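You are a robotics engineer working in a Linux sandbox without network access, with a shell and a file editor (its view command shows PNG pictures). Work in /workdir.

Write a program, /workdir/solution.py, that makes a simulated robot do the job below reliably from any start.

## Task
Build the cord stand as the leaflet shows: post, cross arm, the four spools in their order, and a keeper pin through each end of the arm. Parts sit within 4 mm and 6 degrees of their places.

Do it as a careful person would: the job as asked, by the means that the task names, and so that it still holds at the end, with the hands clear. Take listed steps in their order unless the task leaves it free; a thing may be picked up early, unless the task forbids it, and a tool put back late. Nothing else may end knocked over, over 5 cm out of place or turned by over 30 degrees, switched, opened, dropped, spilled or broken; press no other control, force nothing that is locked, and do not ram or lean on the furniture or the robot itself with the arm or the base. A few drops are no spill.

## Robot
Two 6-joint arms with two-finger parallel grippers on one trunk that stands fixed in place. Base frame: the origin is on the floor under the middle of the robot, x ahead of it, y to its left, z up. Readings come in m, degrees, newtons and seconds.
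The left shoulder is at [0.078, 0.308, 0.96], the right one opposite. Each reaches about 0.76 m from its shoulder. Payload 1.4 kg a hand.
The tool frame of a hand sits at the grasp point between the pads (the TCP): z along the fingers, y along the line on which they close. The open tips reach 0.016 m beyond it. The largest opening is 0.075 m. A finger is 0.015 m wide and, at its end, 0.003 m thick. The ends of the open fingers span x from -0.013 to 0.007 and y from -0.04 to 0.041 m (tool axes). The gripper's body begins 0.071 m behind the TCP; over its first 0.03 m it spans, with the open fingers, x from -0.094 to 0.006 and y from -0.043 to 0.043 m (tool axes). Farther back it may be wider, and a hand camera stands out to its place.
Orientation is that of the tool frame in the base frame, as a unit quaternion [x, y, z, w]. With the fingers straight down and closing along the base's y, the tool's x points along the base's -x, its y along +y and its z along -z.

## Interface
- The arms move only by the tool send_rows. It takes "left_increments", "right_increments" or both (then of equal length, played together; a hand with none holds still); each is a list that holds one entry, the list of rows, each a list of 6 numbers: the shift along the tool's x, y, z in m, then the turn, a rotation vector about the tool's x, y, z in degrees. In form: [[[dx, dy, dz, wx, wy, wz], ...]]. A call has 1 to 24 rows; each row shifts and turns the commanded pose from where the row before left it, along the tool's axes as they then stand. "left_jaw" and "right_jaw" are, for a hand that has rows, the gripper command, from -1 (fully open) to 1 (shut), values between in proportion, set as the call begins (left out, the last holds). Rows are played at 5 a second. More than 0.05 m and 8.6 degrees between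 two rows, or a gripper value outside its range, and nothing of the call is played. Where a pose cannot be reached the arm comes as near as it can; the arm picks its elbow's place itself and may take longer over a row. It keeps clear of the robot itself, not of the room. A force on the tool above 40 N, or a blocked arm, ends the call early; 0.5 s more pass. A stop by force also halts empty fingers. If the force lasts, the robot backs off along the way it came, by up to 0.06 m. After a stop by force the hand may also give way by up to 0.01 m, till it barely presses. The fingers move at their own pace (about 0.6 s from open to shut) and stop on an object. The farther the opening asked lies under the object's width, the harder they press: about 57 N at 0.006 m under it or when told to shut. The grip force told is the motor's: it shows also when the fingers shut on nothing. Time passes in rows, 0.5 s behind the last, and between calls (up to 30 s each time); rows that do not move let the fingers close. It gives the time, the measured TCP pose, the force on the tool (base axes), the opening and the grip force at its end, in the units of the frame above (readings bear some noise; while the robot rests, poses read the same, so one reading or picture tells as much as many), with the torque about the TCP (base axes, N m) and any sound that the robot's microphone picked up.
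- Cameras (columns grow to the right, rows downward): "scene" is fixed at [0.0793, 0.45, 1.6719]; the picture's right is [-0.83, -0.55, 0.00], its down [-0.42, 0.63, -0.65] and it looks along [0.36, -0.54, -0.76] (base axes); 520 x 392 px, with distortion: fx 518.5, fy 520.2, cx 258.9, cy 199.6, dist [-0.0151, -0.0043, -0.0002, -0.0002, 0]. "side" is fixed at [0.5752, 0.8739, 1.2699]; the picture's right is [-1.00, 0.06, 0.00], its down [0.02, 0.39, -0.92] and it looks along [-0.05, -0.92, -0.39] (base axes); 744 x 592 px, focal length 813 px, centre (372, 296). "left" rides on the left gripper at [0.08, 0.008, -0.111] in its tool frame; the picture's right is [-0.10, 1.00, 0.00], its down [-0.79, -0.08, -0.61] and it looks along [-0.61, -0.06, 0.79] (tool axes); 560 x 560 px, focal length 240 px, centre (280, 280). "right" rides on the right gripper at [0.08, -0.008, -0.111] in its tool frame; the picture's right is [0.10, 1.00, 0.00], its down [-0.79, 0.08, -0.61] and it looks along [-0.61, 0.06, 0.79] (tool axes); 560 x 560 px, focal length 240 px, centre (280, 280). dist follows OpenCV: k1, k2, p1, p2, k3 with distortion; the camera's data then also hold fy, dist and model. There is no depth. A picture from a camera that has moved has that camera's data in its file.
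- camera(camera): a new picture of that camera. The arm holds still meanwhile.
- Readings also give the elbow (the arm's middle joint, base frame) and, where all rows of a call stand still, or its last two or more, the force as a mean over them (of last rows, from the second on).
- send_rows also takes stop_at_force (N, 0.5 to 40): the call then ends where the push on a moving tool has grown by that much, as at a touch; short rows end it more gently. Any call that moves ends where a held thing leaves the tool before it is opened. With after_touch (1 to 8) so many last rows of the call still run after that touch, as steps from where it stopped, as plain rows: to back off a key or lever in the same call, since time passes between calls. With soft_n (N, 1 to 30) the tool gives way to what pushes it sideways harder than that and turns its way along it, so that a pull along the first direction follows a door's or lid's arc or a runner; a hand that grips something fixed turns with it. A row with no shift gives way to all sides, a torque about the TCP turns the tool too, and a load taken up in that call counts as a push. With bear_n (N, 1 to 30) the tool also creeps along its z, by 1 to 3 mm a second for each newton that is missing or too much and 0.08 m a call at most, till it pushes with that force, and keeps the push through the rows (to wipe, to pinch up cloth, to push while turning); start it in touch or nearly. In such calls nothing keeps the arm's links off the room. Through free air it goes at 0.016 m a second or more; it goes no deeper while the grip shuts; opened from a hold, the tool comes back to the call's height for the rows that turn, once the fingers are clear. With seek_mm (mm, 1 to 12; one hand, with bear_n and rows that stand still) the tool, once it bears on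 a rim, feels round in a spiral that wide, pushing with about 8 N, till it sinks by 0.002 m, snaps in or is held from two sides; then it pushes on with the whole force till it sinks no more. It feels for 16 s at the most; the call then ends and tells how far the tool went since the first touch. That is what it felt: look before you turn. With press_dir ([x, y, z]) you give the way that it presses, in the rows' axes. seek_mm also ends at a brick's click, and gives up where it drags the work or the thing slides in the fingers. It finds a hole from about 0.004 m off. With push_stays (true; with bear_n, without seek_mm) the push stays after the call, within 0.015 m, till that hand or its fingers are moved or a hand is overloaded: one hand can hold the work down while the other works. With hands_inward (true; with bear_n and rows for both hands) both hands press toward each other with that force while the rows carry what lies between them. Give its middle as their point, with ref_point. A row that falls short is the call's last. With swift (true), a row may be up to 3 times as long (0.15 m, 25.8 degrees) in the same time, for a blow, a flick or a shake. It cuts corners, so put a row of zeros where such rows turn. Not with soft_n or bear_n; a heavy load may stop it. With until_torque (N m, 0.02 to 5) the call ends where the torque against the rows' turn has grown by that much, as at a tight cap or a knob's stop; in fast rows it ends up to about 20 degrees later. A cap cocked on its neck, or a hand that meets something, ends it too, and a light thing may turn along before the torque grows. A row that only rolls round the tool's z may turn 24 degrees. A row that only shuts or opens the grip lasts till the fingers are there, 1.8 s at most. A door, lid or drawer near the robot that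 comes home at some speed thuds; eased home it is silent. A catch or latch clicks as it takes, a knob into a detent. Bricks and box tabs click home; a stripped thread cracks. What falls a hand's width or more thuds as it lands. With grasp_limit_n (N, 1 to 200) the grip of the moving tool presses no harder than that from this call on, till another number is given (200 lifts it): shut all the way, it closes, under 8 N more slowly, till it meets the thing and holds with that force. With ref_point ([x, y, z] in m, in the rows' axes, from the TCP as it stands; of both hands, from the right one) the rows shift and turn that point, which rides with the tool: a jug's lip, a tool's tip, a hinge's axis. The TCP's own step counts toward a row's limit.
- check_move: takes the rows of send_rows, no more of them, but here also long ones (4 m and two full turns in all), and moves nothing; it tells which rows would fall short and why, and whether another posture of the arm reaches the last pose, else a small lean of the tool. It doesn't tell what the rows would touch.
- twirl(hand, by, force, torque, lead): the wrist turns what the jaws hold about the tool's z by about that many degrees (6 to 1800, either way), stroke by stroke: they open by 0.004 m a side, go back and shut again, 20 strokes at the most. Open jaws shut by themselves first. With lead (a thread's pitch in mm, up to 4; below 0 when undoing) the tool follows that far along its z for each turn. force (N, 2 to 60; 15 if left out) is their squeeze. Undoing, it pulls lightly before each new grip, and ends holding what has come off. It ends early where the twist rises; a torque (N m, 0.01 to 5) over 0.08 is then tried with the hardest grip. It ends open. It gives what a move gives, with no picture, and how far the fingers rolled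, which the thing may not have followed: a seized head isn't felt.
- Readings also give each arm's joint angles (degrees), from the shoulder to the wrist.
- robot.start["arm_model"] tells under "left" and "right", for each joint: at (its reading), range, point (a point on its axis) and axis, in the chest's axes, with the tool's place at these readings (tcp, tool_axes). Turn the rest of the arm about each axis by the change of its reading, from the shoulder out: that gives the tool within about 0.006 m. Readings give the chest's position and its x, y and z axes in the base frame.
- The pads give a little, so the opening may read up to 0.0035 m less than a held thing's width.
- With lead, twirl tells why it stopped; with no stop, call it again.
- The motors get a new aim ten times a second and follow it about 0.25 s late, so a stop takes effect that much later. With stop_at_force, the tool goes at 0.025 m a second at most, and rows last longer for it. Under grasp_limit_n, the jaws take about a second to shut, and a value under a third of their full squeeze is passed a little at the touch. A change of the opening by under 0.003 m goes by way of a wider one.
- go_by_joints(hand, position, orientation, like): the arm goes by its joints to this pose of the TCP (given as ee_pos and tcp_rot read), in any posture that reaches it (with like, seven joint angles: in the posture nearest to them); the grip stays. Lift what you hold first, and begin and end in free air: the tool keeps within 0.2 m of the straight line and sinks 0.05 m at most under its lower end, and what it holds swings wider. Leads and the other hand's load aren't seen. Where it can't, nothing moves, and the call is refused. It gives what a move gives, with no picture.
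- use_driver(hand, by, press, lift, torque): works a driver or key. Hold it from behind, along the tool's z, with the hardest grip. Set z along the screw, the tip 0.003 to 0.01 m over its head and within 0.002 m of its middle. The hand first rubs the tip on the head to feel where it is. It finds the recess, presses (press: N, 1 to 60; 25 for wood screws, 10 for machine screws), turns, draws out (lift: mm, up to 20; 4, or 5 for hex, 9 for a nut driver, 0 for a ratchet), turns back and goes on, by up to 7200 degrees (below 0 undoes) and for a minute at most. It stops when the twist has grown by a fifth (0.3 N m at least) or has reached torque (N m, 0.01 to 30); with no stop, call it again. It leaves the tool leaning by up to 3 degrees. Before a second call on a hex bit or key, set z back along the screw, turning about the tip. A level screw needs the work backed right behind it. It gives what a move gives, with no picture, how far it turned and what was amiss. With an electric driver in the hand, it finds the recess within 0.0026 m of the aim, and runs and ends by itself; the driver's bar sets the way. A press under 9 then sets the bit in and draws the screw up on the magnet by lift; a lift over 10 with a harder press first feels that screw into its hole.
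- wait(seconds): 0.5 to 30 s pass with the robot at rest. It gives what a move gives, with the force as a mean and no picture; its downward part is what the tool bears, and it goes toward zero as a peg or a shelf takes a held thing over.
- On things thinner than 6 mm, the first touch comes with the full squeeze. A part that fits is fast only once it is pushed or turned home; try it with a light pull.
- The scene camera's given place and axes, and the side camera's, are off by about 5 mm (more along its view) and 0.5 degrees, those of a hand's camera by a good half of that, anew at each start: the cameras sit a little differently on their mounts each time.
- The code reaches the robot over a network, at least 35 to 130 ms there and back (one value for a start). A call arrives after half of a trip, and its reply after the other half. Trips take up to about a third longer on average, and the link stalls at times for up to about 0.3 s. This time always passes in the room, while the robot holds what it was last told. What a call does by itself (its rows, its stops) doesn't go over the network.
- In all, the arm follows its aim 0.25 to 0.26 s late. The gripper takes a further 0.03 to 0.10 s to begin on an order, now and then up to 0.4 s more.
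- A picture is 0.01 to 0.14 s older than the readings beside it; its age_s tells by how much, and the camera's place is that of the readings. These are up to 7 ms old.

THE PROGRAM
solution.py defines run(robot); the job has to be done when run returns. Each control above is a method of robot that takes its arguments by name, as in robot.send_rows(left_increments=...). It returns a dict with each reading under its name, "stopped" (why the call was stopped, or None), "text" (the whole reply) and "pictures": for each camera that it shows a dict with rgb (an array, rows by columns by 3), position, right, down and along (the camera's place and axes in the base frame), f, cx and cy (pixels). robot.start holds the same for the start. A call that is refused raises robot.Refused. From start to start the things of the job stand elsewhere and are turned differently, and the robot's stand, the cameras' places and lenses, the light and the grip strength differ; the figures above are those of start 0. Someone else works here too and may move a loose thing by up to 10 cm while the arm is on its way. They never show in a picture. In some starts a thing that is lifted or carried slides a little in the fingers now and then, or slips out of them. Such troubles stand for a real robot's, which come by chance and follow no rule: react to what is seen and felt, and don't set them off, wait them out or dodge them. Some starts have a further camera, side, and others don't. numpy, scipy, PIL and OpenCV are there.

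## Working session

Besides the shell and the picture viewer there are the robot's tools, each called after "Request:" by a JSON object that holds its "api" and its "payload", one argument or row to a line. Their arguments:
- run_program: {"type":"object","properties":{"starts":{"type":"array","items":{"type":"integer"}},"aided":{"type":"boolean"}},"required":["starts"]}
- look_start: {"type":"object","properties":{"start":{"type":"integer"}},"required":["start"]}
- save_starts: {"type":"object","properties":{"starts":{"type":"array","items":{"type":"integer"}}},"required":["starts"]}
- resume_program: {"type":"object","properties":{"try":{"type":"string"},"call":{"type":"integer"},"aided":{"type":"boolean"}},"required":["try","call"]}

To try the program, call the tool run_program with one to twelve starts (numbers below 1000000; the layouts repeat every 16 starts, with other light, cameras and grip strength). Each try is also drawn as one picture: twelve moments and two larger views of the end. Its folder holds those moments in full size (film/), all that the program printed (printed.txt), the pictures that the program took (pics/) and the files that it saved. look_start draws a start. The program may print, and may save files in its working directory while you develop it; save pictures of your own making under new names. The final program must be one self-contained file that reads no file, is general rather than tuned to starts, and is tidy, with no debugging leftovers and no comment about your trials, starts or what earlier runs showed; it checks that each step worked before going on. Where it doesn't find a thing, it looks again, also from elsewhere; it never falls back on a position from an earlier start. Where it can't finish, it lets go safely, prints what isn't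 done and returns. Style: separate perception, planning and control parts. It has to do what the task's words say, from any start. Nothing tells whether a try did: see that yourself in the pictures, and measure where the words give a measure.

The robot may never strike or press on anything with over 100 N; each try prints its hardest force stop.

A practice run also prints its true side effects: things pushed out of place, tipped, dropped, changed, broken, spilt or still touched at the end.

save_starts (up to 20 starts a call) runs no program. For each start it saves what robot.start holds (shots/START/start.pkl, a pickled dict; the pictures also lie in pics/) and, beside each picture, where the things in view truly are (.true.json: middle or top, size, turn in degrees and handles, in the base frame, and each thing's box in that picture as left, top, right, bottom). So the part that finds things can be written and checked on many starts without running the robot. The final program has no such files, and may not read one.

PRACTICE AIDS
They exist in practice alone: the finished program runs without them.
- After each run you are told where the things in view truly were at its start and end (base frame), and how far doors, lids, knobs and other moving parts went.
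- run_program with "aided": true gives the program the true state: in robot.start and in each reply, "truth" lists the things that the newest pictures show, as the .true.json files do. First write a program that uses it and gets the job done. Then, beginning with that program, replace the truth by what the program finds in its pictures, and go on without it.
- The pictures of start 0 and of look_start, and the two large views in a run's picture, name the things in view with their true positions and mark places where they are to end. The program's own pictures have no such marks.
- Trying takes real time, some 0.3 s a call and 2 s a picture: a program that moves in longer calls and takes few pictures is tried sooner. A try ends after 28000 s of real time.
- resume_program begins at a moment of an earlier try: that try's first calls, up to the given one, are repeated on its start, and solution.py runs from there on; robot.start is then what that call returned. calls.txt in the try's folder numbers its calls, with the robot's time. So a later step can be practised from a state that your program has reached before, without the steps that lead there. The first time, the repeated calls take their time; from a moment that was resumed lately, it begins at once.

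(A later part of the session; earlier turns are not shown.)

```bash
cd /workdir; cat src/g_plan.py
```

```text
# ============================================================================
# PLANNING
# ============================================================================

class Seat:
    """Where a part belongs on the thing that carries it. It goes in along the seat's -z.

    Measures in mm: tip is how far the part's leading point lies before its frame, depth how far
    that point goes in, let_go how far out the part is left to drop home, slack how exactly it has
    to meet the mouth, and lift how much too high it is best brought. force (N) pushes it home.
    play is the covariance of its pose once it is in.
    """

    def __init__(self, name, parts, base, T, tip, depth, slack, play, force=0, let_go=0, lift=0):
        self.name, self.parts, self.base, self.T, self.play, self.force = name, parts, base, T, play, force
        self.tip, self.depth, self.slack = -tip * MM * EZ, depth * MM, slack * MM
        self.let_go, self.lift = let_go * MM, lift * MM

    def goal(self, out=0.0, square=False):
        """The part's pose in the world while it is still so far out; square: with the base's play taken out."""
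        base = self.base.world()
        if square and isinstance(self.base, Part):
            base = pose(self.base.seat.goal(square=True)[:3, :3], base[:3, 3])
        return base @ self.T @ shift(z=out)

    def tenant(self):
        """The part that is built in here, if any."""
        return next((part for part in self.parts if part.state == "built" and part.seat is self), None)

    def filled(self):
        """Whether a part sits in here, and all the way."""
        return self.tenant() is not None and gap(self.T, self.tenant().T)[2] < 2.2 * MM


def spool_seat(world, spool, end, rank):
    """The end is +1 for the robot's left; the rank counts the spools between this one and the hub."""
    middle = HUB_HALF + SPOOL_HALF * (1 + 2 * rank)
    T = shift(end * middle * MM, 0, ROD_HEIGHT * MM) @ turn(1, 90 * end)
    return Seat(spool.name, [spool], world.arm, T, SPOOL_HALF, ROD_END + SPOOL_HALF - middle, 1.2,
                spread(1, 1, 1.5, 1.5, 1.5, 1), force=1, lift=0.8)


def pin_seat(world, side):
    T = shift(SIDES[side] * PIN_HOLE * MM, 0, (ROD_HEIGHT + ROD_RADIUS + HEAD_HALF) * MM)
    return Seat(side + " keeper pin", world.pins, world.arm, T, PIN_TIP, PIN_TIP - HEAD_HALF, 0.6,
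                spread(0.7, 0.7, 1.5, 2, 2, 1), let_go=12)


def leaflet_seats(world):
    """The seats in the order in which the leaflet fills them."""
    red, black, blue, green = world.spools
    return [Seat("post", [world.post], world.foot, shift(z=PLATE_TOP * MM), 0, FOOT_TOP - PLATE_TOP, 0.8,
                 spread(0.3, 0.3, 0.5, 0.7, 0.7, 0.8), force=6),
            Seat("cross arm", [world.arm], world.post, shift(z=POST_SHOULDER * MM) @ turn(2, 90), 0,
                 POST_TOP - POST_SHOULDER, 1.0, spread(1, 1, 0.7, 1, 1.3, 2), force=6),
            spool_seat(world, red, -1, 0), spool_seat(world, black, 1, 0),
            spool_seat(world, blue, -1, 1), spool_seat(world, green, 1, 1),
            pin_seat(world, "right"), pin_seat(world, "left")]


def levelled(kind, T):
    """A round part's pose, spun so that its y is level."""
    return T @ pose(spin(2, np.arctan2(T[2, 1], T[2, 0]))) if kind.round and abs(T[2, 2]) < 0.9 else T


def nearest_twin(kind, T, like):
    """The pose that looks the same as T and is turned least from like."""
    twins = T @ kind.twins
    T = twins[np.einsum("kij,ij->k", twins[:, :3, :3], like[:3, :3]).argmax()]
    return T @ pose(spin(2, gap(T, like)[5])) if kind.round else T


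# ----------------------------------------------------------------------------
# Grips
# ----------------------------------------------------------------------------

def finger_probes(opening):
    return np.vstack([FINGER_SHAPES[k].probes + k * opening / 2 * EY for k in (1, -1)])


HAND_PROBES = np.vstack([PALM.probes, CAMERA.probes])
HAND_CORNERS = np.vstack([PALM.corners, CAMERA.corners])


class Grips:
    """Poses of the tool in a part's frame, with their widths and costs. Some serve only to carry."""

    def __init__(self, kind):
        rows = [(frame @ turn(1, 180 + tilt) @ pose(p=-np.array(pad) * MM), width * MM, cost, fits)
                for frame, tilt, pad, width, cost, fits in getattr(self, "_" + kind.name)()]
        rows = [row for row in rows if self._clear(kind.shape, *row[:2])]
        self.T, self.width, self.cost, self.fits = (np.array(column) for column in zip(*rows))

    def with_one_more(self, T, width):
        more = copy.copy(self)
        more.T, more.width = np.vstack([self.T, T[None]]), np.append(self.width, width)
        more.cost, more.fits = np.append(self.cost, 0), np.append(self.fits, True)
        return more

    @staticmethod
    def _clear(shape, T, width):
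        return (shape.distance(apply(T, finger_probes(width + 6 * MM))).min() > 0.5 * MM
                and shape.distance(apply(T, HAND_PROBES)).min() > 10 * MM)

    @staticmethod
    def _post():
        for height, tilt in itertools.product((72, 90), range(-120, 121, 15)):
            yield shift(z=height * MM), tilt, (-2, 0, 0), 2 * POST_HALF, abs(tilt) / 150, True

    @staticmethod
    def _arm():
        for roll, tilt in itertools.product((0, 90, 180, 270), range(-45, 46, 15)):
            width = HUB_TOP if roll % 180 else 2 * HUB_HALF
            yield shift(z=20 * MM) @ turn(0, roll), tilt, (-2, 0, 2), width, abs(tilt) / 150, roll == 0
        for x, roll, tilt in itertools.product((-36, 36), range(0, 360, 15), (-30, -15, 0, 15, 30)):
            frame = shift(x * MM, 0, ROD_HEIGHT * MM) @ turn(0, roll)
            yield frame, tilt, (-1, 0, 5), 2 * ROD_RADIUS, 1.5, True

    @staticmethod
    def _spool():
        """By the cord, or, only to carry it, by both end faces; at the edge of reach only by their rims."""
        for tilt in range(0, 180, 10):
            yield np.eye(4), tilt, (-3.5, 0, 2), 2 * CORD_RADIUS, abs(tilt - 90) / 120, True
        for tilt, x, short, cost in ((0, -2, -4, 0.5), (0, -2, 14, 1.5), (0, 0, 25, 3), (5, 0, 25, 3), (0, 9, 22, 4), (5, 9, 22, 4)):
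            yield turn(0, 90), tilt, (x, 0, short), 2 * SPOOL_HALF, cost, False

    @staticmethod
    def _pin():
        """By the head, or by the shaft. If the pin lies, the pads reach only a little past its axis."""
        tip, _, half_width, _ = FINGER[-1]
        for tilt in range(0, 360, 10):
            yield np.eye(4), tilt, (0, 0, 6), 2 * HEAD_RADIUS, 0.0, True
            along, across = np.cos(tilt * DEG), np.sin(tilt * DEG)
            for up, past, cost in ((0, 5, 0.2), (3, 5, 0.5), (-20, 4, 2.5)) if abs(across) > 0.6 else ():
                end = np.array([(half_width * abs(along) - past) * np.sign(across), 0,
                                up - 1.3 * half_width * abs(across) * along])
                width = 2 * (HEAD_RADIUS if up >= 0 else SHAFT_RADIUS)
                yield pose(p=end * MM), tilt, (0, 0, tip), width, cost + along ** 2, up >= 0


# ----------------------------------------------------------------------------
# Room to move
# ----------------------------------------------------------------------------

TRUNK = Node(np.eye(4), None, block_shape((-200, 150, 420, 780, 905)))
WIDEST = 0.075
FLOOR_EASE = 4.5


def clearances(points, obstacles, floor_ease=1.0, limit=0.025):
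    """For each list of points, the least distance to the obstacles."""
    flat = points.reshape(-1, 3)
    each = [thing.shape.distance(apply(inv(thing.world()), flat), limit, floor_ease) for thing in obstacles]
    return np.min(each, 0).reshape(points.shape[:-1]).min(-1)


def clearance(points, obstacles, floor_ease=1.0):
    return clearances(points, obstacles, floor_ease).min()


class Space:
    """The room that some obstacles leave to one arm; ease is added to the clearances."""

    def __init__(self, body, obstacles, ease=0.0):
        self.body, self.model, self.obstacles, self.ease = body, body.model, obstacles, ease

    def joints(self, poses):
        """The joint angles for tool poses, or None if one of them is out of reach."""
        q = self.model.ik(poses)
        return q if self.model.margin(q).min() > 2.5 * DEG else None

    def arm_room(self, q):
        """Least clearance of the links, the palm and the camera, whose shapes are rough."""
        _, fore, wrist, tool = self.model.frames(q)
        points = np.concatenate([apply(fore, LINKS[1].probes), apply(wrist, LINKS[2].probes),
                                 apply(tool, HAND_PROBES)], -2)
        return clearance(points, self.obstacles) - 8 * MM + 2 * self.ease

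    def finger_room(self, poses, opening):
        """Least clearance of the fingers, which may come nearer to a floor than to other things."""
        return clearance(apply(poses, finger_probes(opening)), self.obstacles, FLOOR_EASE) + self.ease

    def room(self, q, opening):
        """Least clearance of the whole arm and of what it holds."""
        tool, held = self.model.fk(q), self.body.held
        least = min(self.arm_room(q), clearance(apply(tool, finger_probes(opening)), self.obstacles))
        if held is not None:
            least = min(least, clearance(apply(tool @ held.T, held.shape.probes), self.obstacles))
        return least

    def _between(self, a, b):
        """Postures on the way from a to b, about 20 mm apart for the hand."""
        A, B = self.model.fk(np.array([a, b]))
        x = gap(A, B)
        count = int(max((norm(x[:3]) + 0.12 * norm(x[3:])) / 0.02, np.abs(b - a).max() / (4 * DEG))) + 2
        return np.linspace(a, b, count)

    def raised(self, q, height):
        """A posture so much higher, drawn back toward the shoulder if need be."""
        T = self.model.fk(q)
        inward = unit((self.body.chain.base - T[:3, 3]) * (1, 1, 0))
        for back in (0, 0.3, 0.7, 1.2):
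            higher = self.joints(moved(T, height * (EZ + back * inward)))
            if higher is not None:
                return higher
        return q

    def route(self, goal, opening):
        """Postures from the present one to a goal, clear of everything; None if there is no way."""
        start = self.body.q
        ends = [(self.model.fk(q)[:3, 3], self.room(q, opening)) for q in (start, goal)]

        def free(path):
            places = self.model.fk(path)[:, :3, 3]
            need = np.min([room - 2 * MM + 0.12 * norm(places - end) for end, room in ends], 0).clip(None, 12 * MM)
            return self.model.margin(path).min() >= min(self.model.margin(start), 0) and all(
                self.room(path[k:k + 3], opening) >= need[k:k + 3].min() for k in range(0, len(path), 3))

        random = np.random.default_rng(2)
        heights = sorted(itertools.product((0, 0.04, 0.09, 0.15, 0.22), repeat=2), key=sum)
        for attempt, (first, last) in enumerate(heights * 3):
            stops = [start, self.raised(start, first), self.raised(goal, last), goal]
            if attempt >= len(heights):
                stops.insert(2, self.raised((stops[1] + stops[2]) / 2 + random.normal(0, 15 * DEG, 6), 0.08))
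            path = np.vstack([start] + [self._between(a, b)[1:] for a, b in zip(stops, stops[1:])
                                        if np.abs(a - b).max() > 0.1 * DEG] + [goal])
            if free(path):
                return path
        return None


def strain(margin):
    """The cost of working near a joint's limit."""
    return np.where(margin > 3 * DEG, np.maximum(1 - margin / (20 * DEG), 0) ** 2 * 2, np.inf)


def crowding(room, least, plenty, price=3):
    """The cost of a small clearance."""
    return np.inf if room < least else price * max((plenty - room) / (plenty - least), 0) ** 2


class Visit:
    """How the open hand gets to and from a tool pose: the way it backs off, and its opening."""

    def __init__(self, tool, away, opening, cost):
        self.tool, self.away, self.opening, self.cost = tool, away, opening, cost


class Leg:
    """One carry of a part by one hand, to a resting place or to its seat."""

    def __init__(self, body, width, take, give, source, target, final, cost):
        self.body, self.width, self.take, self.give = body, width, take, give
        self.source, self.target, self.final, self.cost = source, target, final, cost


STAND_OFF, LIFT, HOVER, GRAZE = 0.055, 0.045, 0.012, 0.3 * MM


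def visit_part(space, tool, width, part):
    """The best way for the open hand to and from a part (a node) that it grips at this pose."""
    best = Visit(tool, ORIGIN, width, np.inf)
    for up in (0, 0.5, 2):
        away = unit(up * EZ - tool[:3, 2]) * STAND_OFF
        poses = moved(tool, np.linspace(0, 1, 8)[:, None] * away)
        q = space.joints(poses)
        if q is None or best.cost < 0.1 * up:
            continue
        cost = crowding(Space(space.body, space.obstacles + [part], space.ease).arm_room(q[::2]), 0, 12 * MM) + 0.1 * up
        for spare, price in ((20 * MM, 0), (13 * MM, 0.3), (8 * MM, 1.0), (5 * MM, 2.0)):
            if cost + price < best.cost:
                total = cost + price + crowding(space.finger_room(poses, width + spare), GRAZE, 6 * MM, 6)
                if total < best.cost:
                    best = Visit(tool, away, width + spare, total)
    return best


def visit_rest(space, tool, width, part):
    """Taking a part from where it lies, or putting it there."""
    poses = moved(tool, np.linspace(0, LIFT, 5)[:, None] * EZ)
    q = space.joints(poses)
    if q is None or space.finger_room(poses, width) < GRAZE or space.arm_room(q[::2]) < 0:
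        return Visit(tool, ORIGIN, width, np.inf)
    return visit_part(space, tool, width, part)


def visit_seat(space, tool, width, part, seat):
    """Putting a part into its seat."""
    poses = moved(tool, np.linspace(seat.let_go, seat.depth + HOVER, 12)[:, None] * seat.goal()[:3, 2])
    q = space.joints(poses)
    cost = np.inf if q is None else crowding(space.finger_room(poses, width), 1 * MM, 4 * MM)
    if cost < np.inf:
        cost += crowding(space.arm_room(q), 2 * MM, 15 * MM) + strain(space.model.margin(q).min())
    if cost == np.inf:
        return Visit(tool, ORIGIN, width, np.inf)
    visit = visit_part(space, poses[0], width, part)
    visit.cost += cost
    return visit


class WaySearch:
    """The cheapest way of a part to its seat, over places, hands and grips.

    Place 0 is where the part lies, place 1 its seat, and the rest are places to put it down
    between two legs. Costs are guessed for all choices and worked out only along the best way.
    now are the obstacles at present, later those when the part's turn has come.
    """

    STOP_COST = 3.0

    def __init__(self, planner, part, seat, now, later):
        self.planner, self.part, self.seat = planner, part, seat
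        self.obstacles = (now, later, now + [thing for thing in later if thing not in now])
        self.bodies, self.grips = list(planner.bodies.values()), planner.grips[part.kind.name]
        self.places, self.visits, self.ease = [levelled(part.kind, part.world()), seat.goal()], {}, 0.0
        for hand, body in enumerate(self.bodies):
            if body.held is part:
                self.visits[0, hand, len(self.grips.T), 0] = Visit(body.tool.T, ORIGIN, body.opening, 0.0)
                self.grips, self.ease = self.grips.with_one_more(inv(part.T), body.opening + 1 * MM), 1.5 * MM
        into_seat = self._guess(seat.goal(seat.let_go), later)
        into_seat[:, ~self.grips.fits] = np.inf
        self.costs = np.stack([self._guess(self.places[0], now) + (np.inf if self.visits else 0), into_seat])
        for key in self.visits:
            self.costs[key] = 0

    def _guess(self, place, obstacles):
        """For each hand, grip and twin: the cost by reach and by room at the gripping pose alone."""
        tools = place @ self.part.kind.twins @ self.grips.T[:, None]
        costs = np.full((len(self.bodies),) + tools.shape[:2], np.inf)
        some = tools[..., 2, 2] < 0.35
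        for hand, body in enumerate(self.bodies):
            costs[hand][some] = strain(body.model.margin(body.model.ik(tools[some])))
        for width in np.unique(self.grips.width):
            some = (costs.min(0) < np.inf) & (self.grips.width == width)[:, None]
            if some.any():
                fingers = np.vstack([FINGER_SHAPES[k].corners + k * (width / 2 + 2.5 * MM) * EY for k in (1, -1)])
                tight = clearances(apply(tools[some], fingers), obstacles, FLOOR_EASE, 5 * MM) < GRAZE - self.ease
                tight |= clearances(apply(tools[some], HAND_CORNERS), obstacles, 1.0, 10 * MM) < 8 * MM - 2 * self.ease
                costs[:, some] += np.where(tight, np.inf, 0)
        return costs

    def _add_resting_places(self):
        places = self.planner.resting_places(self.part, self.obstacles[2])
        floors = self.planner.world.furniture()
        self.costs = np.stack(list(self.costs) + [self._guess(T, floors) for T in places])
        self.places += places

    def _work_out(self, place, hand, grip, twin):
        node = Node(self.places[place] @ self.part.kind.twins[twin], None, self.part.shape)
        space = Space(self.bodies[hand], self.obstacles[min(place, 2)], self.ease)
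        arguments = space, node.T @ self.grips.T[grip], self.grips.width[grip], node
        visit = visit_seat(*arguments, self.seat) if place == 1 else visit_rest(*arguments)
        self.visits[place, hand, grip, twin] = visit
        self.costs[place, hand, grip, twin] += visit.cost
        return visit.cost

    def _cheapest(self, stops):
        """The cost of the best way by present costs, and its visits as (place, hand, grip, twin)."""
        least = self.costs.min(3).reshape(len(self.places), -1)
        carry = np.tile(self.grips.cost, len(self.bodies))
        ahead, choices = least[1] + carry, []
        for _ in range(stops):
            onward = least[2:] + ahead
            through = least[2:] + onward.min(1, keepdims=True)
            choices.append((through.argmin(0), onward.argmin(1)))
            ahead = through.min(0) + carry + self.STOP_COST
        holds, route = [(least[0] + ahead).argmin()], [0]
        for where, onward in reversed(choices):
            route.append(2 + where[holds[-1]])
            holds.append(onward[route[-1] - 2])
        route.append(1)
        keys = [(place, *divmod(hold, len(self.grips.cost))) for k, hold in enumerate(holds) for place in route[k:k + 2]]
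        return (least[0] + ahead).min(), [(*key, self.costs[key].argmin()) for key in keys]

    def first_leg(self, stops=(0, 1, 2)):
        """The first leg of the best way with one of these numbers of stops, or None."""
        best, bound = None, np.inf
        for count in stops:
            if bound <= self.STOP_COST * count + 0.5 or self.costs[:2].min((1, 2, 3)).max() == np.inf:
                break
            if count and len(self.places) == 2:
                self._add_resting_places()
            for _ in range(1500 if len(self.places) > 2 or not count else 0):
                total, keys = self._cheapest(count)
                fresh = sorted((key for key in keys if key not in self.visits), key=lambda key: key[0] > 1)
                if total >= bound:
                    break
                if not fresh:
                    best, bound = self._leg(*keys[:2], total), total
                    break
                for key in fresh:
                    if self._work_out(*key) > 0.5:
                        break
        return best

    def _leg(self, take, give, cost):
        twins = self.part.kind.twins
        place, hand, grip, twin = give
        return Leg(self.bodies[hand], self.grips.width[grip], self.visits[take], self.visits[give],
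                   self.places[0] @ twins[take[3]], self.places[place] @ twins[twin], place == 1, cost)


class Planner:
    """Chooses hands, grips, resting places and viewpoints."""

    def __init__(self, world, bodies):
        self.world, self.bodies, self.seats = world, bodies, leaflet_seats(world)
        self.grips = {part.kind.name: Grips(part.kind) for part in world.parts[:3] + world.pins[:1]}

    def obstacles(self, *but):
        """What stands on and around the table."""
        things = [thing for thing in self.world.things(*but) if thing not in self.world.with_state("held")]
        return things + [TRUNK] + [self.world.leaflet] * (self.world.leaflet is not None)

    def space(self, body):
        """The room that is there just now, with the other arm where it stands."""
        other = self.other(body)
        return Space(body, self.obstacles() + other.berth(other.q) + [other.held] * (other.held is not None))

    def other(self, body):
        return next(b for b in self.bodies.values() if b is not body)

    @contextlib.contextmanager
    def _foreseeing(self, seat):
        """Within this, the stand is built up to a seat. Gives the obstacles as they are at present."""
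        saved = [(part, part.T, part.parent, part.state) for part in self.world.parts]
        present = {thing: thing for thing in self.obstacles()}
        for earlier in self.seats[:self.seats.index(seat)]:
            part = earlier.parts[0]
            if len(earlier.parts) == 1 and part.state == "loose":
                present[part] = Node(part.T, None, part.shape)
                part.T, part.parent, part.state = earlier.T, earlier.base, "built"
        try:
            yield present
        finally:
            for part, *before in saved:
                part.T, part.parent, part.state = before

    def way(self, part, seat, stops=(0, 1, 2)):
        """The next leg for a part whose turn it is, or None."""
        obstacles = self.obstacles(part)
        return WaySearch(self, part, seat, obstacles, obstacles).first_leg(stops)

    def way_aside(self, part, only_if_shut_in=False):
        """A leg to a resting place for a part whose turn is yet to come, or None."""
        seat = next(seat for seat in self.seats if part in seat.parts and seat.tenant() is None)
        with self._foreseeing(seat) as present:
            now, later = [node for thing, node in present.items() if thing is not part], self.obstacles(part)
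            in_turn = self.way(part, seat) if only_if_shut_in else None
            if in_turn is not None and in_turn.take.cost < 2:
                return None
            leg = WaySearch(self, part, seat, now, later).first_leg((1, 2))
        return None if leg is None or in_turn is not None and in_turn.cost < leg.cost else leg

    def resting_places(self, part, obstacles):
        """Free, level places on the board and the poses in which the part can be left there."""
        world, random, places = self.world, np.random.default_rng(3), []
        others = [thing for thing in obstacles if thing not in (world.table, world.board)]
        choices = list(itertools.product((-0.09, -0.03, 0.03, 0.085), np.arange(-0.30, 0.31, 0.04),
                                         part.kind.rests[:part.kind.steady], range(0, 360, 30)))
        random.shuffle(choices)
        for x, y, rest, yaw in sorted(choices, key=lambda c: abs(c[1]) * random.uniform()):
            T = world.board.T @ shift(x, y) @ turn(2, yaw) @ rest.T
            points = apply(T, part.shape.probes)
            wider = points + 8 * MM * unit(points - points.mean(0))
            if np.abs(world.ground(wider) - world.board.T[2, 3]).max() < 1 * MM:
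                T = world.set_down(T, part.shape)
                if clearance(apply(T, part.shape.probes), others) > 24 * MM:
                    places.append(T)
            if len(places) == 60:
                break
        return places

    def viewpoint(self, body, points, distance, dislike, keep_off=(), limit=np.inf):
        """A posture from which the hand's camera sees some points, and its cost; (None, inf) if there is none.

        dislike gives the costs of lines of sight, which have to stay under the limit. keep_off are
        further obstacles, which hide nothing.
        """
        aim = unit(body.mount[:3, :3] @ (0, -0.33, 1))
        tools = pose(spin(2, np.arange(0, 360, 15)[:, None, None] * DEG)
                     @ spin(1, np.arange(102, 226, 12)[:, None] * DEG)
                     @ spin(2, np.arange(-90, 91, 30) * DEG)).reshape(-1, 4, 4)
        sights = tools[:, :3, :3] @ aim
        eyes = np.mean(points, 0) - distance * sights
        q = body.model.ik(moved(tools, eyes - apply(tools, body.mount[:3, 3])))
        costs = strain(body.model.margin(q)) + dislike(sights) + 0.15 * np.nan_to_num(norm(q - body.q))
        screens = self.obstacles() + self.other(body).pieces()
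        space = Space(body, self.space(body).obstacles + list(keep_off))
        no_path = []
        for k in np.argsort(costs)[:400]:
            if costs[k] >= limit or len(no_path) > 2:
                break
            to = points - eyes[k]
            if (all(norm(q[k] - tried) > 0.7 for tried in no_path)
                    and (cast(screens, eyes[k], unit(to))[0] > norm(to) - 0.012).all()
                    and space.room(q[k], body.opening) > 10 * MM):
                if self.space(body).route(q[k], body.opening) is not None:
                    return q[k], costs[k]
                no_path.append(q[k])
        return None, np.inf

    def watchpoint(self, body, holder, postures, points, axis):
        """Where a free hand can watch an insertion across the sight of the holder, who takes these postures.

        The plain board or table should lie behind what is watched.
        """
        own = unit(np.cross(axis, points[0] - holder.eye.world()[:3, 3]))
        swept = [piece for q in postures for piece in holder.berth(q)]
        board = self.world.board.T

        def dislike(sights):
            behind = points[0] + sights * (points[0, 2] - board[2, 3]) / np.maximum(-sights[:, 2:], 0.01)
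            beyond = np.abs(apply(inv(board), behind)[:, :2]) - np.array(BOARD_HALF) * MM
            return (5 * (1 - norm(np.cross(own, np.cross(axis, sights)))) + 2 * (sights[:, 2] + 0.55) ** 2
                    + np.clip(beyond.max(1) / 0.08, 0, 1.2))

        best, least = None, np.inf
        for distance, price in ((0.21, 0), (0.26, 0.5), (0.33, 1.2)):
            if least > price + 0.5:
                q, cost = self.viewpoint(body, points, distance, dislike, swept, least - price)
                best, least = (best, least) if q is None else (q, cost + price)
        note("   watch cost", least)
        return best
```

```bash
cd /workdir; cat src/i_job.py
```

```text
# ----------------------------------------------------------------------------
# Both arms: moving about, looking, taking and putting down
# ----------------------------------------------------------------------------

# Points of the board's left half to look at (m), each with a line of sight.
FIRST_SIGHTS = (((0.0, 0.27), (0.35, 0.1, -1)), ((0.03, 0.08), (0.5, -0.45, -1)), ((0.08, 0.2), (0.8, -0.1, -1)))
MORE_SIGHTS = (((-0.15, 0.12), (0, -0.3, -1)), ((-0.12, 0.4), (0, 0.3, -1)), ((0.18, 0.05), (0.8, -0.6, -1)),
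               ((0.18, 0.35), (0.8, 0.3, -1)), ((-0.04, 0.05), (0.4, -1, -0.6)), ((0.0, 0.5), (0.3, 0.5, -1)))
EMPTY = 1.2 * MM


class Crew:
    """The two arms with their cameras."""

    def __init__(self, robot):
        self.world = World()
        self.bodies = {side: Body(robot.start, side) for side in SIDES}
        self.arms = {body: Arm(robot, body, self.bodies) for body in self.bodies.values()}
        self.eyes = Eyes(robot, self.world, self.bodies)
        self.planner = Planner(self.world, self.bodies)
        self.last_view = None

    def go(self, body, q):
        """Bring an arm to a posture by a free path."""
        path = None if np.isnan(q).any() else self.planner.space(body).route(q, body.opening)
        if path is None:
            raise Trouble(f"no free path for the {body.side} arm")
        self.arms[body].follow(path[1:])

    def open(self, body, opening):
        if abs(opening - body.opening) > 2 * MM:
            self.arms[body].jaws(opening)

    def park(self, body):
        """Put an arm out of the way, beside the board."""
        sign = SIDES[body.side]
        T = shift(0.27, 0.49 * sign, 1.0) @ turn(2, 25 * sign) @ turn(1, 180)
        if norm(body.tool.T[:3, 3] - T[:3, 3]) > 0.04:
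            self.go(body, body.model.ik(T))

    def rise(self, body):
        """Lift a hand above whatever may lie on the table unseen."""
        height = self.world.board.T[2, 3] + 0.12 - body.tool.T[2, 3]
        if height > 0.02:
            with contextlib.suppress(Trouble):
                self.go(body, self.planner.space(body).raised(body.q, height))

    def look(self, body):
        """A placed picture from a hand; what it shows of the loose parts is taken in."""
        view = self.eyes.look(body.side) or self.eyes.look(body.side)
        if view is None:
            raise Trouble(f"the {body.side} camera's picture could not be placed")
        self.eyes.review(view)
        self.last_view = view
        return view

    def look_at(self, body, point, wish, distance=0.38):
        """A placed picture of a point, about along a wished line of sight; None if the hand can't get one."""
        with contextlib.suppress(Trouble):
            self.park(self.planner.other(body))
            q, _ = self.planner.viewpoint(body, np.array([point + 0.03 * EZ]), distance,
                                          lambda sights: 4 * norm(sights - unit(wish)) ** 2)
            if q is not None:
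                self.go(body, q)
                return self.look(body)
        return None

    def tour(self, sights):
        """Pictures of the whole table, each half by its own hand."""
        for side, sign in SIDES.items():
            for (x, y), wish in sights:
                point = apply(self.world.board.T, (x, y * sign, -0.03))
                yield self.look_at(self.bodies[side], point, np.array(wish) * (1, sign, 1))

    def survey(self):
        """Find the board and the parts; the pictures also teach each arm where it truly is."""
        world = self.world
        views = self.eyes.find_board(False) or self.eyes.find_board(True)
        if not views:
            raise Trouble("the board was not found")
        Finder(world, views).find(world.post)
        views += self.tour(FIRST_SIGHTS)
        world.post.state = "lost"
        finder = Finder(world, [view for view in views if view is not None])
        world.leaflet = finder.leaflet()
        for part in world.parts:
            finder.find(part)

    def _more_views(self, part):
        """Ever more pictures in which a lost part may show, the cheapest first."""
        yield [self.last_view]
        for body in self.arms:
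            self.rise(body)
        yield [self.eyes.look(name) for name in self.eyes.fixed]
        if part.cov is not None:
            point = part.centre()
            point[2] = min(point[2], self.world.board.T[2, 3] + 0.07)
            for body in sorted(self.arms, key=lambda body: norm(body.chain.base - point)):
                outward = unit((point - body.chain.base) * (1, 1, 0))
                for swing in (0, 50, -50):
                    yield [self.look_at(body, point, spin(2, swing * DEG) @ outward * (0.5 + abs(swing) / 100) - EZ, 0.3)]
        for view in self.tour(FIRST_SIGHTS + MORE_SIGHTS):
            yield [view]

    def search(self, part):
        """Look for a lost part from one place after another. True if it was found."""
        views = []
        for more in self._more_views(part):
            more = [view for view in more if view is not None]
            views = views[-3:] + more
            if more and (part.seat and self.eyes.find_in_seat(more, part) or Finder(self.world, views).find(part)):
                return True
        return False

    def notice_drops(self):
        """A hand whose fingers now shut on nothing has lost its part."""
        for body, arm in self.arms.items():
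            if body.held is not None:
                with contextlib.suppress(Trouble):
                    arm.jaws(0)
                if body.opening < EMPTY:
                    body.held.hang_on(None)
                    body.held.state, body.held, self.last_view = "lost", None, None

    def grip(self, part, leg):
        """Bring the open fingers round a loose part, correcting by sight, and shut them."""
        body, arm, kind = leg.body, self.arms[leg.body], part.kind
        tool, away = leg.take.tool, leg.take.away
        grip, known = inv(leg.source) @ tool, self.world.with_state("loose")
        self.park(self.planner.other(body))
        self.go(body, body.model.ik(moved(tool, away)))
        self.open(body, leg.take.opening)
        for share in (0.4, 0.0):
            self.look(body)
            if known != self.world.with_state("loose"):
                raise Trouble("a part has been moved")
            tool = nearest_twin(kind, part.T, leg.source) @ grip
            change = gap(leg.take.tool, tool)
            if norm(change[:3]) > 6 * MM or norm(change[3:]) > 8 * DEG:
                raise Trouble(f"the {part.name} lies otherwise than planned")
            arm.reach(moved(tool, share * away), 1.5 * MM if share else 1 * MM, 10 * MM * EZ)
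        off = gap(body.tool.T, tool) * (1, 0, 1, 0, 1, 0)
        arm.jaws(0)
        self.last_view = None
        if abs(body.opening - leg.width) > 5.5 * MM or body.opening < EMPTY:
            arm.jaws(leg.take.opening)
            arm.straight(moved(tool, away), touching=True)
            self.look(body)
            raise Trouble(f"the fingers missed the {part.name}")
        part.T, part.state, body.held = nudge(np.eye(4), off) @ inv(grip), "held", part
        part.parent, part.cov = body.tool, grip_doubt(kind, part.T, 1.3, 2.5)

    def take(self, part, leg):
        self.grip(part, leg)
        self.arms[leg.body].straight(moved(leg.body.tool.T, LIFT * EZ), touching=True)

    def release(self, body, visit):
        """Open the fingers and back off; the part counts as loose where it was let go."""
        part, arm = body.held, self.arms[body]
        arm.jaws(min(visit.opening, WIDEST))
        part.hang_on(None)
        part.state, body.held, self.last_view = "loose", None, None
        part.cov = loose_doubt(part.kind, part.T, 1.5, 3)
        with contextlib.suppress(Trouble):
            arm.straight(moved(body.tool.T, visit.away), touching=True)

    def put_down(self, part, leg):
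        """Leave the held part at a resting place."""
        body, arm = leg.body, self.arms[leg.body]
        self.go(body, body.model.ik(moved(leg.give.tool, 0.035 * EZ)))
        self.eyes.measure([self.look(body)], part)
        tool = nearest_twin(part.kind, leg.target, leg.give.tool @ part.T) @ inv(part.T)
        change = gap(leg.give.tool, tool)
        if norm(change[:3]) > 6 * MM or norm(change[3:]) > 8 * DEG:
            raise Trouble(f"the {part.name} has slid in the fingers")
        arm.reach(moved(tool, 4 * MM * EZ), 1.5 * MM)
        arm.straight(moved(tool, -1 * MM * EZ), touching=True)
        self.release(body, leg.give)
        part.seat = None
        self.look(body)

    def abandon(self, body):
        """Set the held part down just as it hangs in the hand: on a free spot, or else right below."""
        part, arm, world = body.held, self.arms[body], self.world
        points = np.vstack([apply(part.T, part.shape.probes), finger_probes(body.opening), HAND_PROBES])
        spots = [apply(T, part.shape.centre) for T in self.planner.resting_places(part, self.planner.obstacles())]
        for spot in sorted(spots, key=lambda spot: norm(spot - part.centre()))[:15] + [part.centre()]:
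            tool = moved(body.tool.T, spot - part.centre())
            tool = moved(tool, (world.ground(apply(tool, points)) - apply(tool, points)[:, 2]).max() * EZ)
            with contextlib.suppress(Trouble):
                self.go(body, body.model.ik(moved(tool, 0.035 * EZ)))
                arm.straight(tool, touching=True)
                break
        self.release(body, Visit(body.tool.T, STAND_OFF * EZ, body.opening + 15 * MM, 0))
        part.state, part.seat = "lost", None


# ----------------------------------------------------------------------------
# Fitting one part
# ----------------------------------------------------------------------------

class Fitting:
    """Brings a held part into its seat while the other hand's camera watches from the side."""

    def __init__(self, crew, part, leg, seat):
        self.crew, self.part, self.leg, self.seat = crew, part, leg, seat
        self.body, self.arm, self.watcher = leg.body, crew.arms[leg.body], None
        self.twin = inv(seat.goal()) @ leg.target
        self.axis = seat.goal()[:3, 2]

    def tool_at(self, out, square=False):
        """The tool's pose with the part so far out of its seat."""
        return moved(self.seat.goal(out, square), self.seat.lift * EZ) @ self.twin @ inv(self.part.T)

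    def tip(self):
        """The part's leading point, in the tool frame."""
        return apply(self.part.T @ inv(self.twin), self.seat.tip)

    def miss(self):
        """How far the leading point is from its place: to the side, and out."""
        miss = (apply(self.body.tool.T, self.tip()) - apply(self.tool_at(0), self.tip())) @ self.seat.goal()[:3, :3]
        return norm(miss[:2]), miss[2]

    def views(self):
        """New pictures, and whether the thing that carries the seat showed in them."""
        views = []
        for body in filter(None, (self.body, self.watcher)):
            with contextlib.suppress(Trouble):
                views.append(self.crew.look(body))
        if not views or self.seat.base not in self.crew.world.parts:
            return views, bool(views)
        return views, (self.crew.eyes.measure(views, self.seat.base) or 0) >= FITS

    def inspect(self):
        """Measure the seat and the held part. True if both were seen."""
        views, seen = self.views()
        share = self.crew.eyes.measure(views, self.part) if views else 0
        note("   miss", (apply(self.body.tool.T, self.tip()) - apply(self.tool_at(0), self.tip())) @ self.seat.goal()[:3, :3] / MM, gap(self.tool_at(0), self.body.tool.T)[3:] / DEG, seen, share, "base", gap(self.seat.base.seat.T, self.seat.base.T) / POSE_UNITS if isinstance(self.seat.base, Part) else "")
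        return seen and (share is None or share >= FITS)

    def post_watcher(self):
        crew, seat, other = self.crew, self.seat, self.crew.planner.other(self.body)
        home = self.tool_at(seat.let_go)
        tools = [self.tool_at(seat.depth), self.tool_at(seat.depth / 2), home, moved(home, self.leg.give.away)]
        postures = [q for q in self.body.model.ik(np.array(tools)) if not np.isnan(q).any()]
        points = np.array([apply(seat.goal(seat.depth + out), seat.tip) for out in (0.003, 0.015)])
        q = crew.planner.watchpoint(other, self.body, postures, points, self.axis)
        if q is not None:
            with contextlib.suppress(Trouble):
                crew.go(other, q)
                self.watcher = other
        note("watcher", q is not None, self.watcher is not None)

    def check_room(self):
        """The part may have slid in the fingers; the hand must still fit where it has to go."""
        change = gap(self.leg.give.tool, self.tool_at(self.seat.let_go))
        if norm(change[:3]) > 9 * MM or norm(change[3:]) > 10 * DEG:
            raise Trouble(f"the {self.part.name} has slid in the fingers")

    def align(self):
        """Hold the leading point just before the mouth of the seat."""
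        seat = self.seat
        for _ in range(3):
            self.check_room()
            self.arm.reach(self.tool_at(seat.depth + 3.5 * MM), seat.slack, self.tip(), self.axis, 6)
            if self.inspect() and self.miss()[0] < 1.3 * seat.slack + 0.3 * MM:
                return

    def enter(self):
        """Try to go in; True if the pictures show that the part did."""
        seat = self.seat
        self.part.seat = seat
        self.arm.straight(self.tool_at(seat.depth - 10 * MM), 4 * MM, touching=True)
        self.crew.world.foot.cov += spread(0.3, 0.3, 0, 0, 0, 0.2)
        note("entered", np.array(self.miss()) / MM, self.body.force)
        seen = self.inspect()
        aside, out = self.miss()
        return seen and out < seat.depth - 6 * MM and aside < 5 * MM

    def draw_back(self, clear):
        """Move straight out of the seat until the leading point is so far clear of its mouth."""
        way = self.seat.depth + clear - self.miss()[1]
        if way > 1 * MM:
            self.arm.straight(moved(self.body.tool.T, self.axis * way), touching=True)

    def slide_home(self):
        """Go in by short moves, so that a jam builds up little force, and push the part home."""
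        seat, arm, body = self.seat, self.arm, self.body
        for _ in range(9):
            stop = max(self.miss()[1] - 22 * MM, seat.let_go)
            arm.straight(self.tool_at(stop, square=True), 5 * MM, touching=True)
            note("slid", np.array(self.miss()) / MM, body.force)
            if self.miss()[1] > stop + 6 * MM:
                self.inspect()
            elif stop == seat.let_go:
                break
        for share in (1, 1.5, 2) if seat.force else ():
            with contextlib.suppress(Blocked):
                arm.straight(moved(body.tool.T, -self.axis * np.clip(self.miss()[1] + 1 * MM, 1 * MM, 10 * MM)),
                             push=(-self.axis * share * seat.force, self.tip()))
            note("pushed", np.array(self.miss()) / MM, body.force)
            arm.straight(body.tool.T, touching=True)
            self.inspect()
            if self.miss()[1] < 1.2 * MM:
                break

    def finish(self):
        """The part is in its seat: bring it home, let go, and see where it is."""
        self.part.seat = self.seat
        with contextlib.suppress(Trouble):
            self.slide_home()
        self.crew.release(self.body, self.leg.give)
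        self.part.state = "lost"
        views, _ = self.views()
        if views:
            self.crew.eyes.find_in_seat(views, self.part)

    def run(self):
        crew, body, seat = self.crew, self.body, self.seat
        crew.park(crew.planner.other(body))
        crew.go(body, body.model.ik(self.tool_at(seat.depth + HOVER + 0.01)))
        self.post_watcher()
        self.inspect()
        try:
            for _ in range(6):
                self.align()
                if self.enter():
                    break
                self.draw_back(5 * MM)
                self.inspect()
            else:
                raise Trouble(f"the {self.part.name} did not enter")
        except Trouble:
            with contextlib.suppress(Trouble):
                self.draw_back(HOVER + 0.01)
            raise
        self.finish()


# ----------------------------------------------------------------------------
# The job
# ----------------------------------------------------------------------------

class Job:
    """Fills the seats in the leaflet's order."""

    def __init__(self, robot):
        self.crew = Crew(robot)
        self.world, self.planner = self.crew.world, self.crew.planner
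        self.missing, self.weighed = set(), set()

    def find_lost_parts(self, seat):
        """Search for all lost parts; one that stays missing is searched for again when its turn comes."""
        for part in self.world.with_state("lost"):
            wanted = part in seat.parts or part in seat.base.chain()
            if (wanted or part not in self.missing) and not self.crew.search(part):
                self.missing.add(part)

    def carry_aside(self, part, leg):
        self.crew.take(part, leg)
        self.crew.put_down(part, leg)

    def forestall(self, seat):
        """Move a part early that the growing stand would shut in. True if there was one."""
        stand = inv(self.world.foot.world())
        for part in self.world.with_state("loose"):
            x, y, _ = apply(stand, part.centre())
            case = seat, part, round(x / 0.01), round(y / 0.01)
            if part.kind.round and part not in seat.parts and x > -0.1 and abs(y) < 0.2 and case not in self.weighed:
                leg = self.planner.way_aside(part, only_if_shut_in=True)
                if leg is not None:
                    note("forestall", part.name, leg.body.side, leg.cost)
                    self.carry_aside(part, leg)
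                    return True
                self.weighed.add(case)
        return False

    def make_room(self, parts):
        """Move a neighbour away from parts that can't be reached. True if there was one."""
        for part, other in itertools.product(parts, self.world.with_state("loose")):
            near = other.shape.distance(apply(inv(other.T) @ part.T, part.shape.probes)).min() < 0.04
            leg = self.planner.way_aside(other) if near and other not in parts else None
            if leg is not None:
                self.carry_aside(other, leg)
                return True
        return False

    def fetch(self, seat):
        """Take the part that has the best way to a seat."""
        parts = [part for part in seat.parts if part.state == "loose"]
        if not parts:
            raise Trouble(f"the {seat.parts[0].name} was not found")
        options = [(part, leg) for part in parts if (leg := self.planner.way(part, seat)) is not None]
        if options:
            part, leg = min(options, key=lambda option: option[1].cost)
            note("fetch", part.name, leg.body.side, leg.final, leg.cost, "width", leg.width / MM, leg.take.cost, leg.give.cost)
            self.crew.take(part, leg)
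        elif not self.make_room(parts):
            for part in parts:
                part.state, self.crew.last_view = "lost", None
            raise Trouble(f"the {seat.parts[0].name} can't be reached")

    def deliver(self, part, seat, regrip):
        """Bring the held part to its seat, or to where it can be taken anew."""
        if part in seat.parts:
            leg = self.planner.way(part, seat, (1, 2) if regrip else (0, 1, 2))
        else:
            leg = self.planner.way_aside(part)
        note("deliver", part.name, leg and (leg.body.side, leg.final, round(leg.cost, 1)))
        if leg is None:
            self.crew.abandon(next(body for body in self.crew.arms if body.held is part))
        elif leg.final:
            Fitting(self.crew, part, leg, seat).run()
        else:
            self.crew.put_down(part, leg)

    def reseat(self, seat):
        """Grip a built-in part again and bring it home, square to the foot."""
        part = seat.tenant()
        leg = self.planner.way(part, seat, (0,))
        if leg is None:
            raise Trouble(f"the {seat.name} can't be pushed home")
        part.hang_on(None)
        part.state = "loose"
        try:
            self.crew.grip(part, leg)
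        except Trouble:
            part.state = "lost"
            raise
        Fitting(self.crew, part, leg, seat).finish()

    def fill(self, seat):
        """Do one thing after another until a part sits in the seat."""
        troubles = with_this_grip = 0
        for _ in range(40):
            try:
                for part in self.world.with_state("held"):
                    self.deliver(part, seat, regrip=with_this_grip >= 2)
                    break
                else:
                    with_this_grip = 0
                    self.find_lost_parts(seat)
                    if seat.filled():
                        note("RESULT", seat.name, gap(seat.T, seat.tenant().T) / POSE_UNITS)
                        return
                    if seat.tenant() is not None:
                        self.reseat(seat)
                    elif not self.forestall(seat):
                        self.fetch(seat)
            except Trouble as trouble:
                note("TROUBLE", trouble)
                troubles, with_this_grip = troubles + 1, with_this_grip + 1
                if troubles > 9:
                    raise
                self.crew.notice_drops()
        raise Trouble(f"the {seat.name} could not be brought to its place")

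    def audit(self):
        """Look at the finished stand from both sides; a part that doesn't show in its seat is lost."""
        crew, world = self.crew, self.world
        views = [crew.look_at(crew.bodies[side], world.arm.centre(), (0.8, -0.5 * sign, -0.8), 0.27)
                 for side, sign in SIDES.items()]
        views = [view for view in views if view is not None]
        for part in world.parts[1:] if views else ():
            share = crew.eyes.measure(views, part)
            note("audit", part.name, share, gap(part.seat.T, part.T) / POSE_UNITS)
            if share is not None and share < 0.35 and part.kind.round:
                part.state = "lost"

    def askew(self):
        """Whether the cross arm stands turned within its play by more than is good for the pins' places."""
        return abs(gap(self.world.arm.seat.goal(square=True), self.world.arm.world())[5]) > 1.4 * DEG

    def run(self):
        self.crew.survey()
        for _ in range(4):
            for seat in self.planner.seats:
                self.fill(seat)
            self.audit()
            note("askew", gap(self.world.arm.seat.goal(square=True), self.world.arm.world()) / POSE_UNITS)
            if self.askew():
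                with contextlib.suppress(Trouble):
                    self.reseat(self.planner.seats[1])
            elif not self.undone():
                return

    def undone(self):
        return [seat.name for seat in self.planner.seats if not seat.filled()]

    def withdraw(self):
        """Set down whatever is still held, and take the hands away."""
        for body in sorted(self.crew.arms, key=lambda body: body.held is None):
            with contextlib.suppress(Trouble):
                if body.held is not None:
                    self.crew.abandon(body)
        for body in list(self.crew.arms) * 2:
            with contextlib.suppress(Trouble):
                self.crew.park(body)


def note(*words):
    pass


def run(robot):
    job = Job(robot)
    try:
        job.run()
    except Trouble as trouble:
        print(f"Giving up: {trouble}.")
    job.withdraw()
    print("Not in place: " + ", ".join(job.undone()) + "." if job.undone() else "The cord stand is built.")
```

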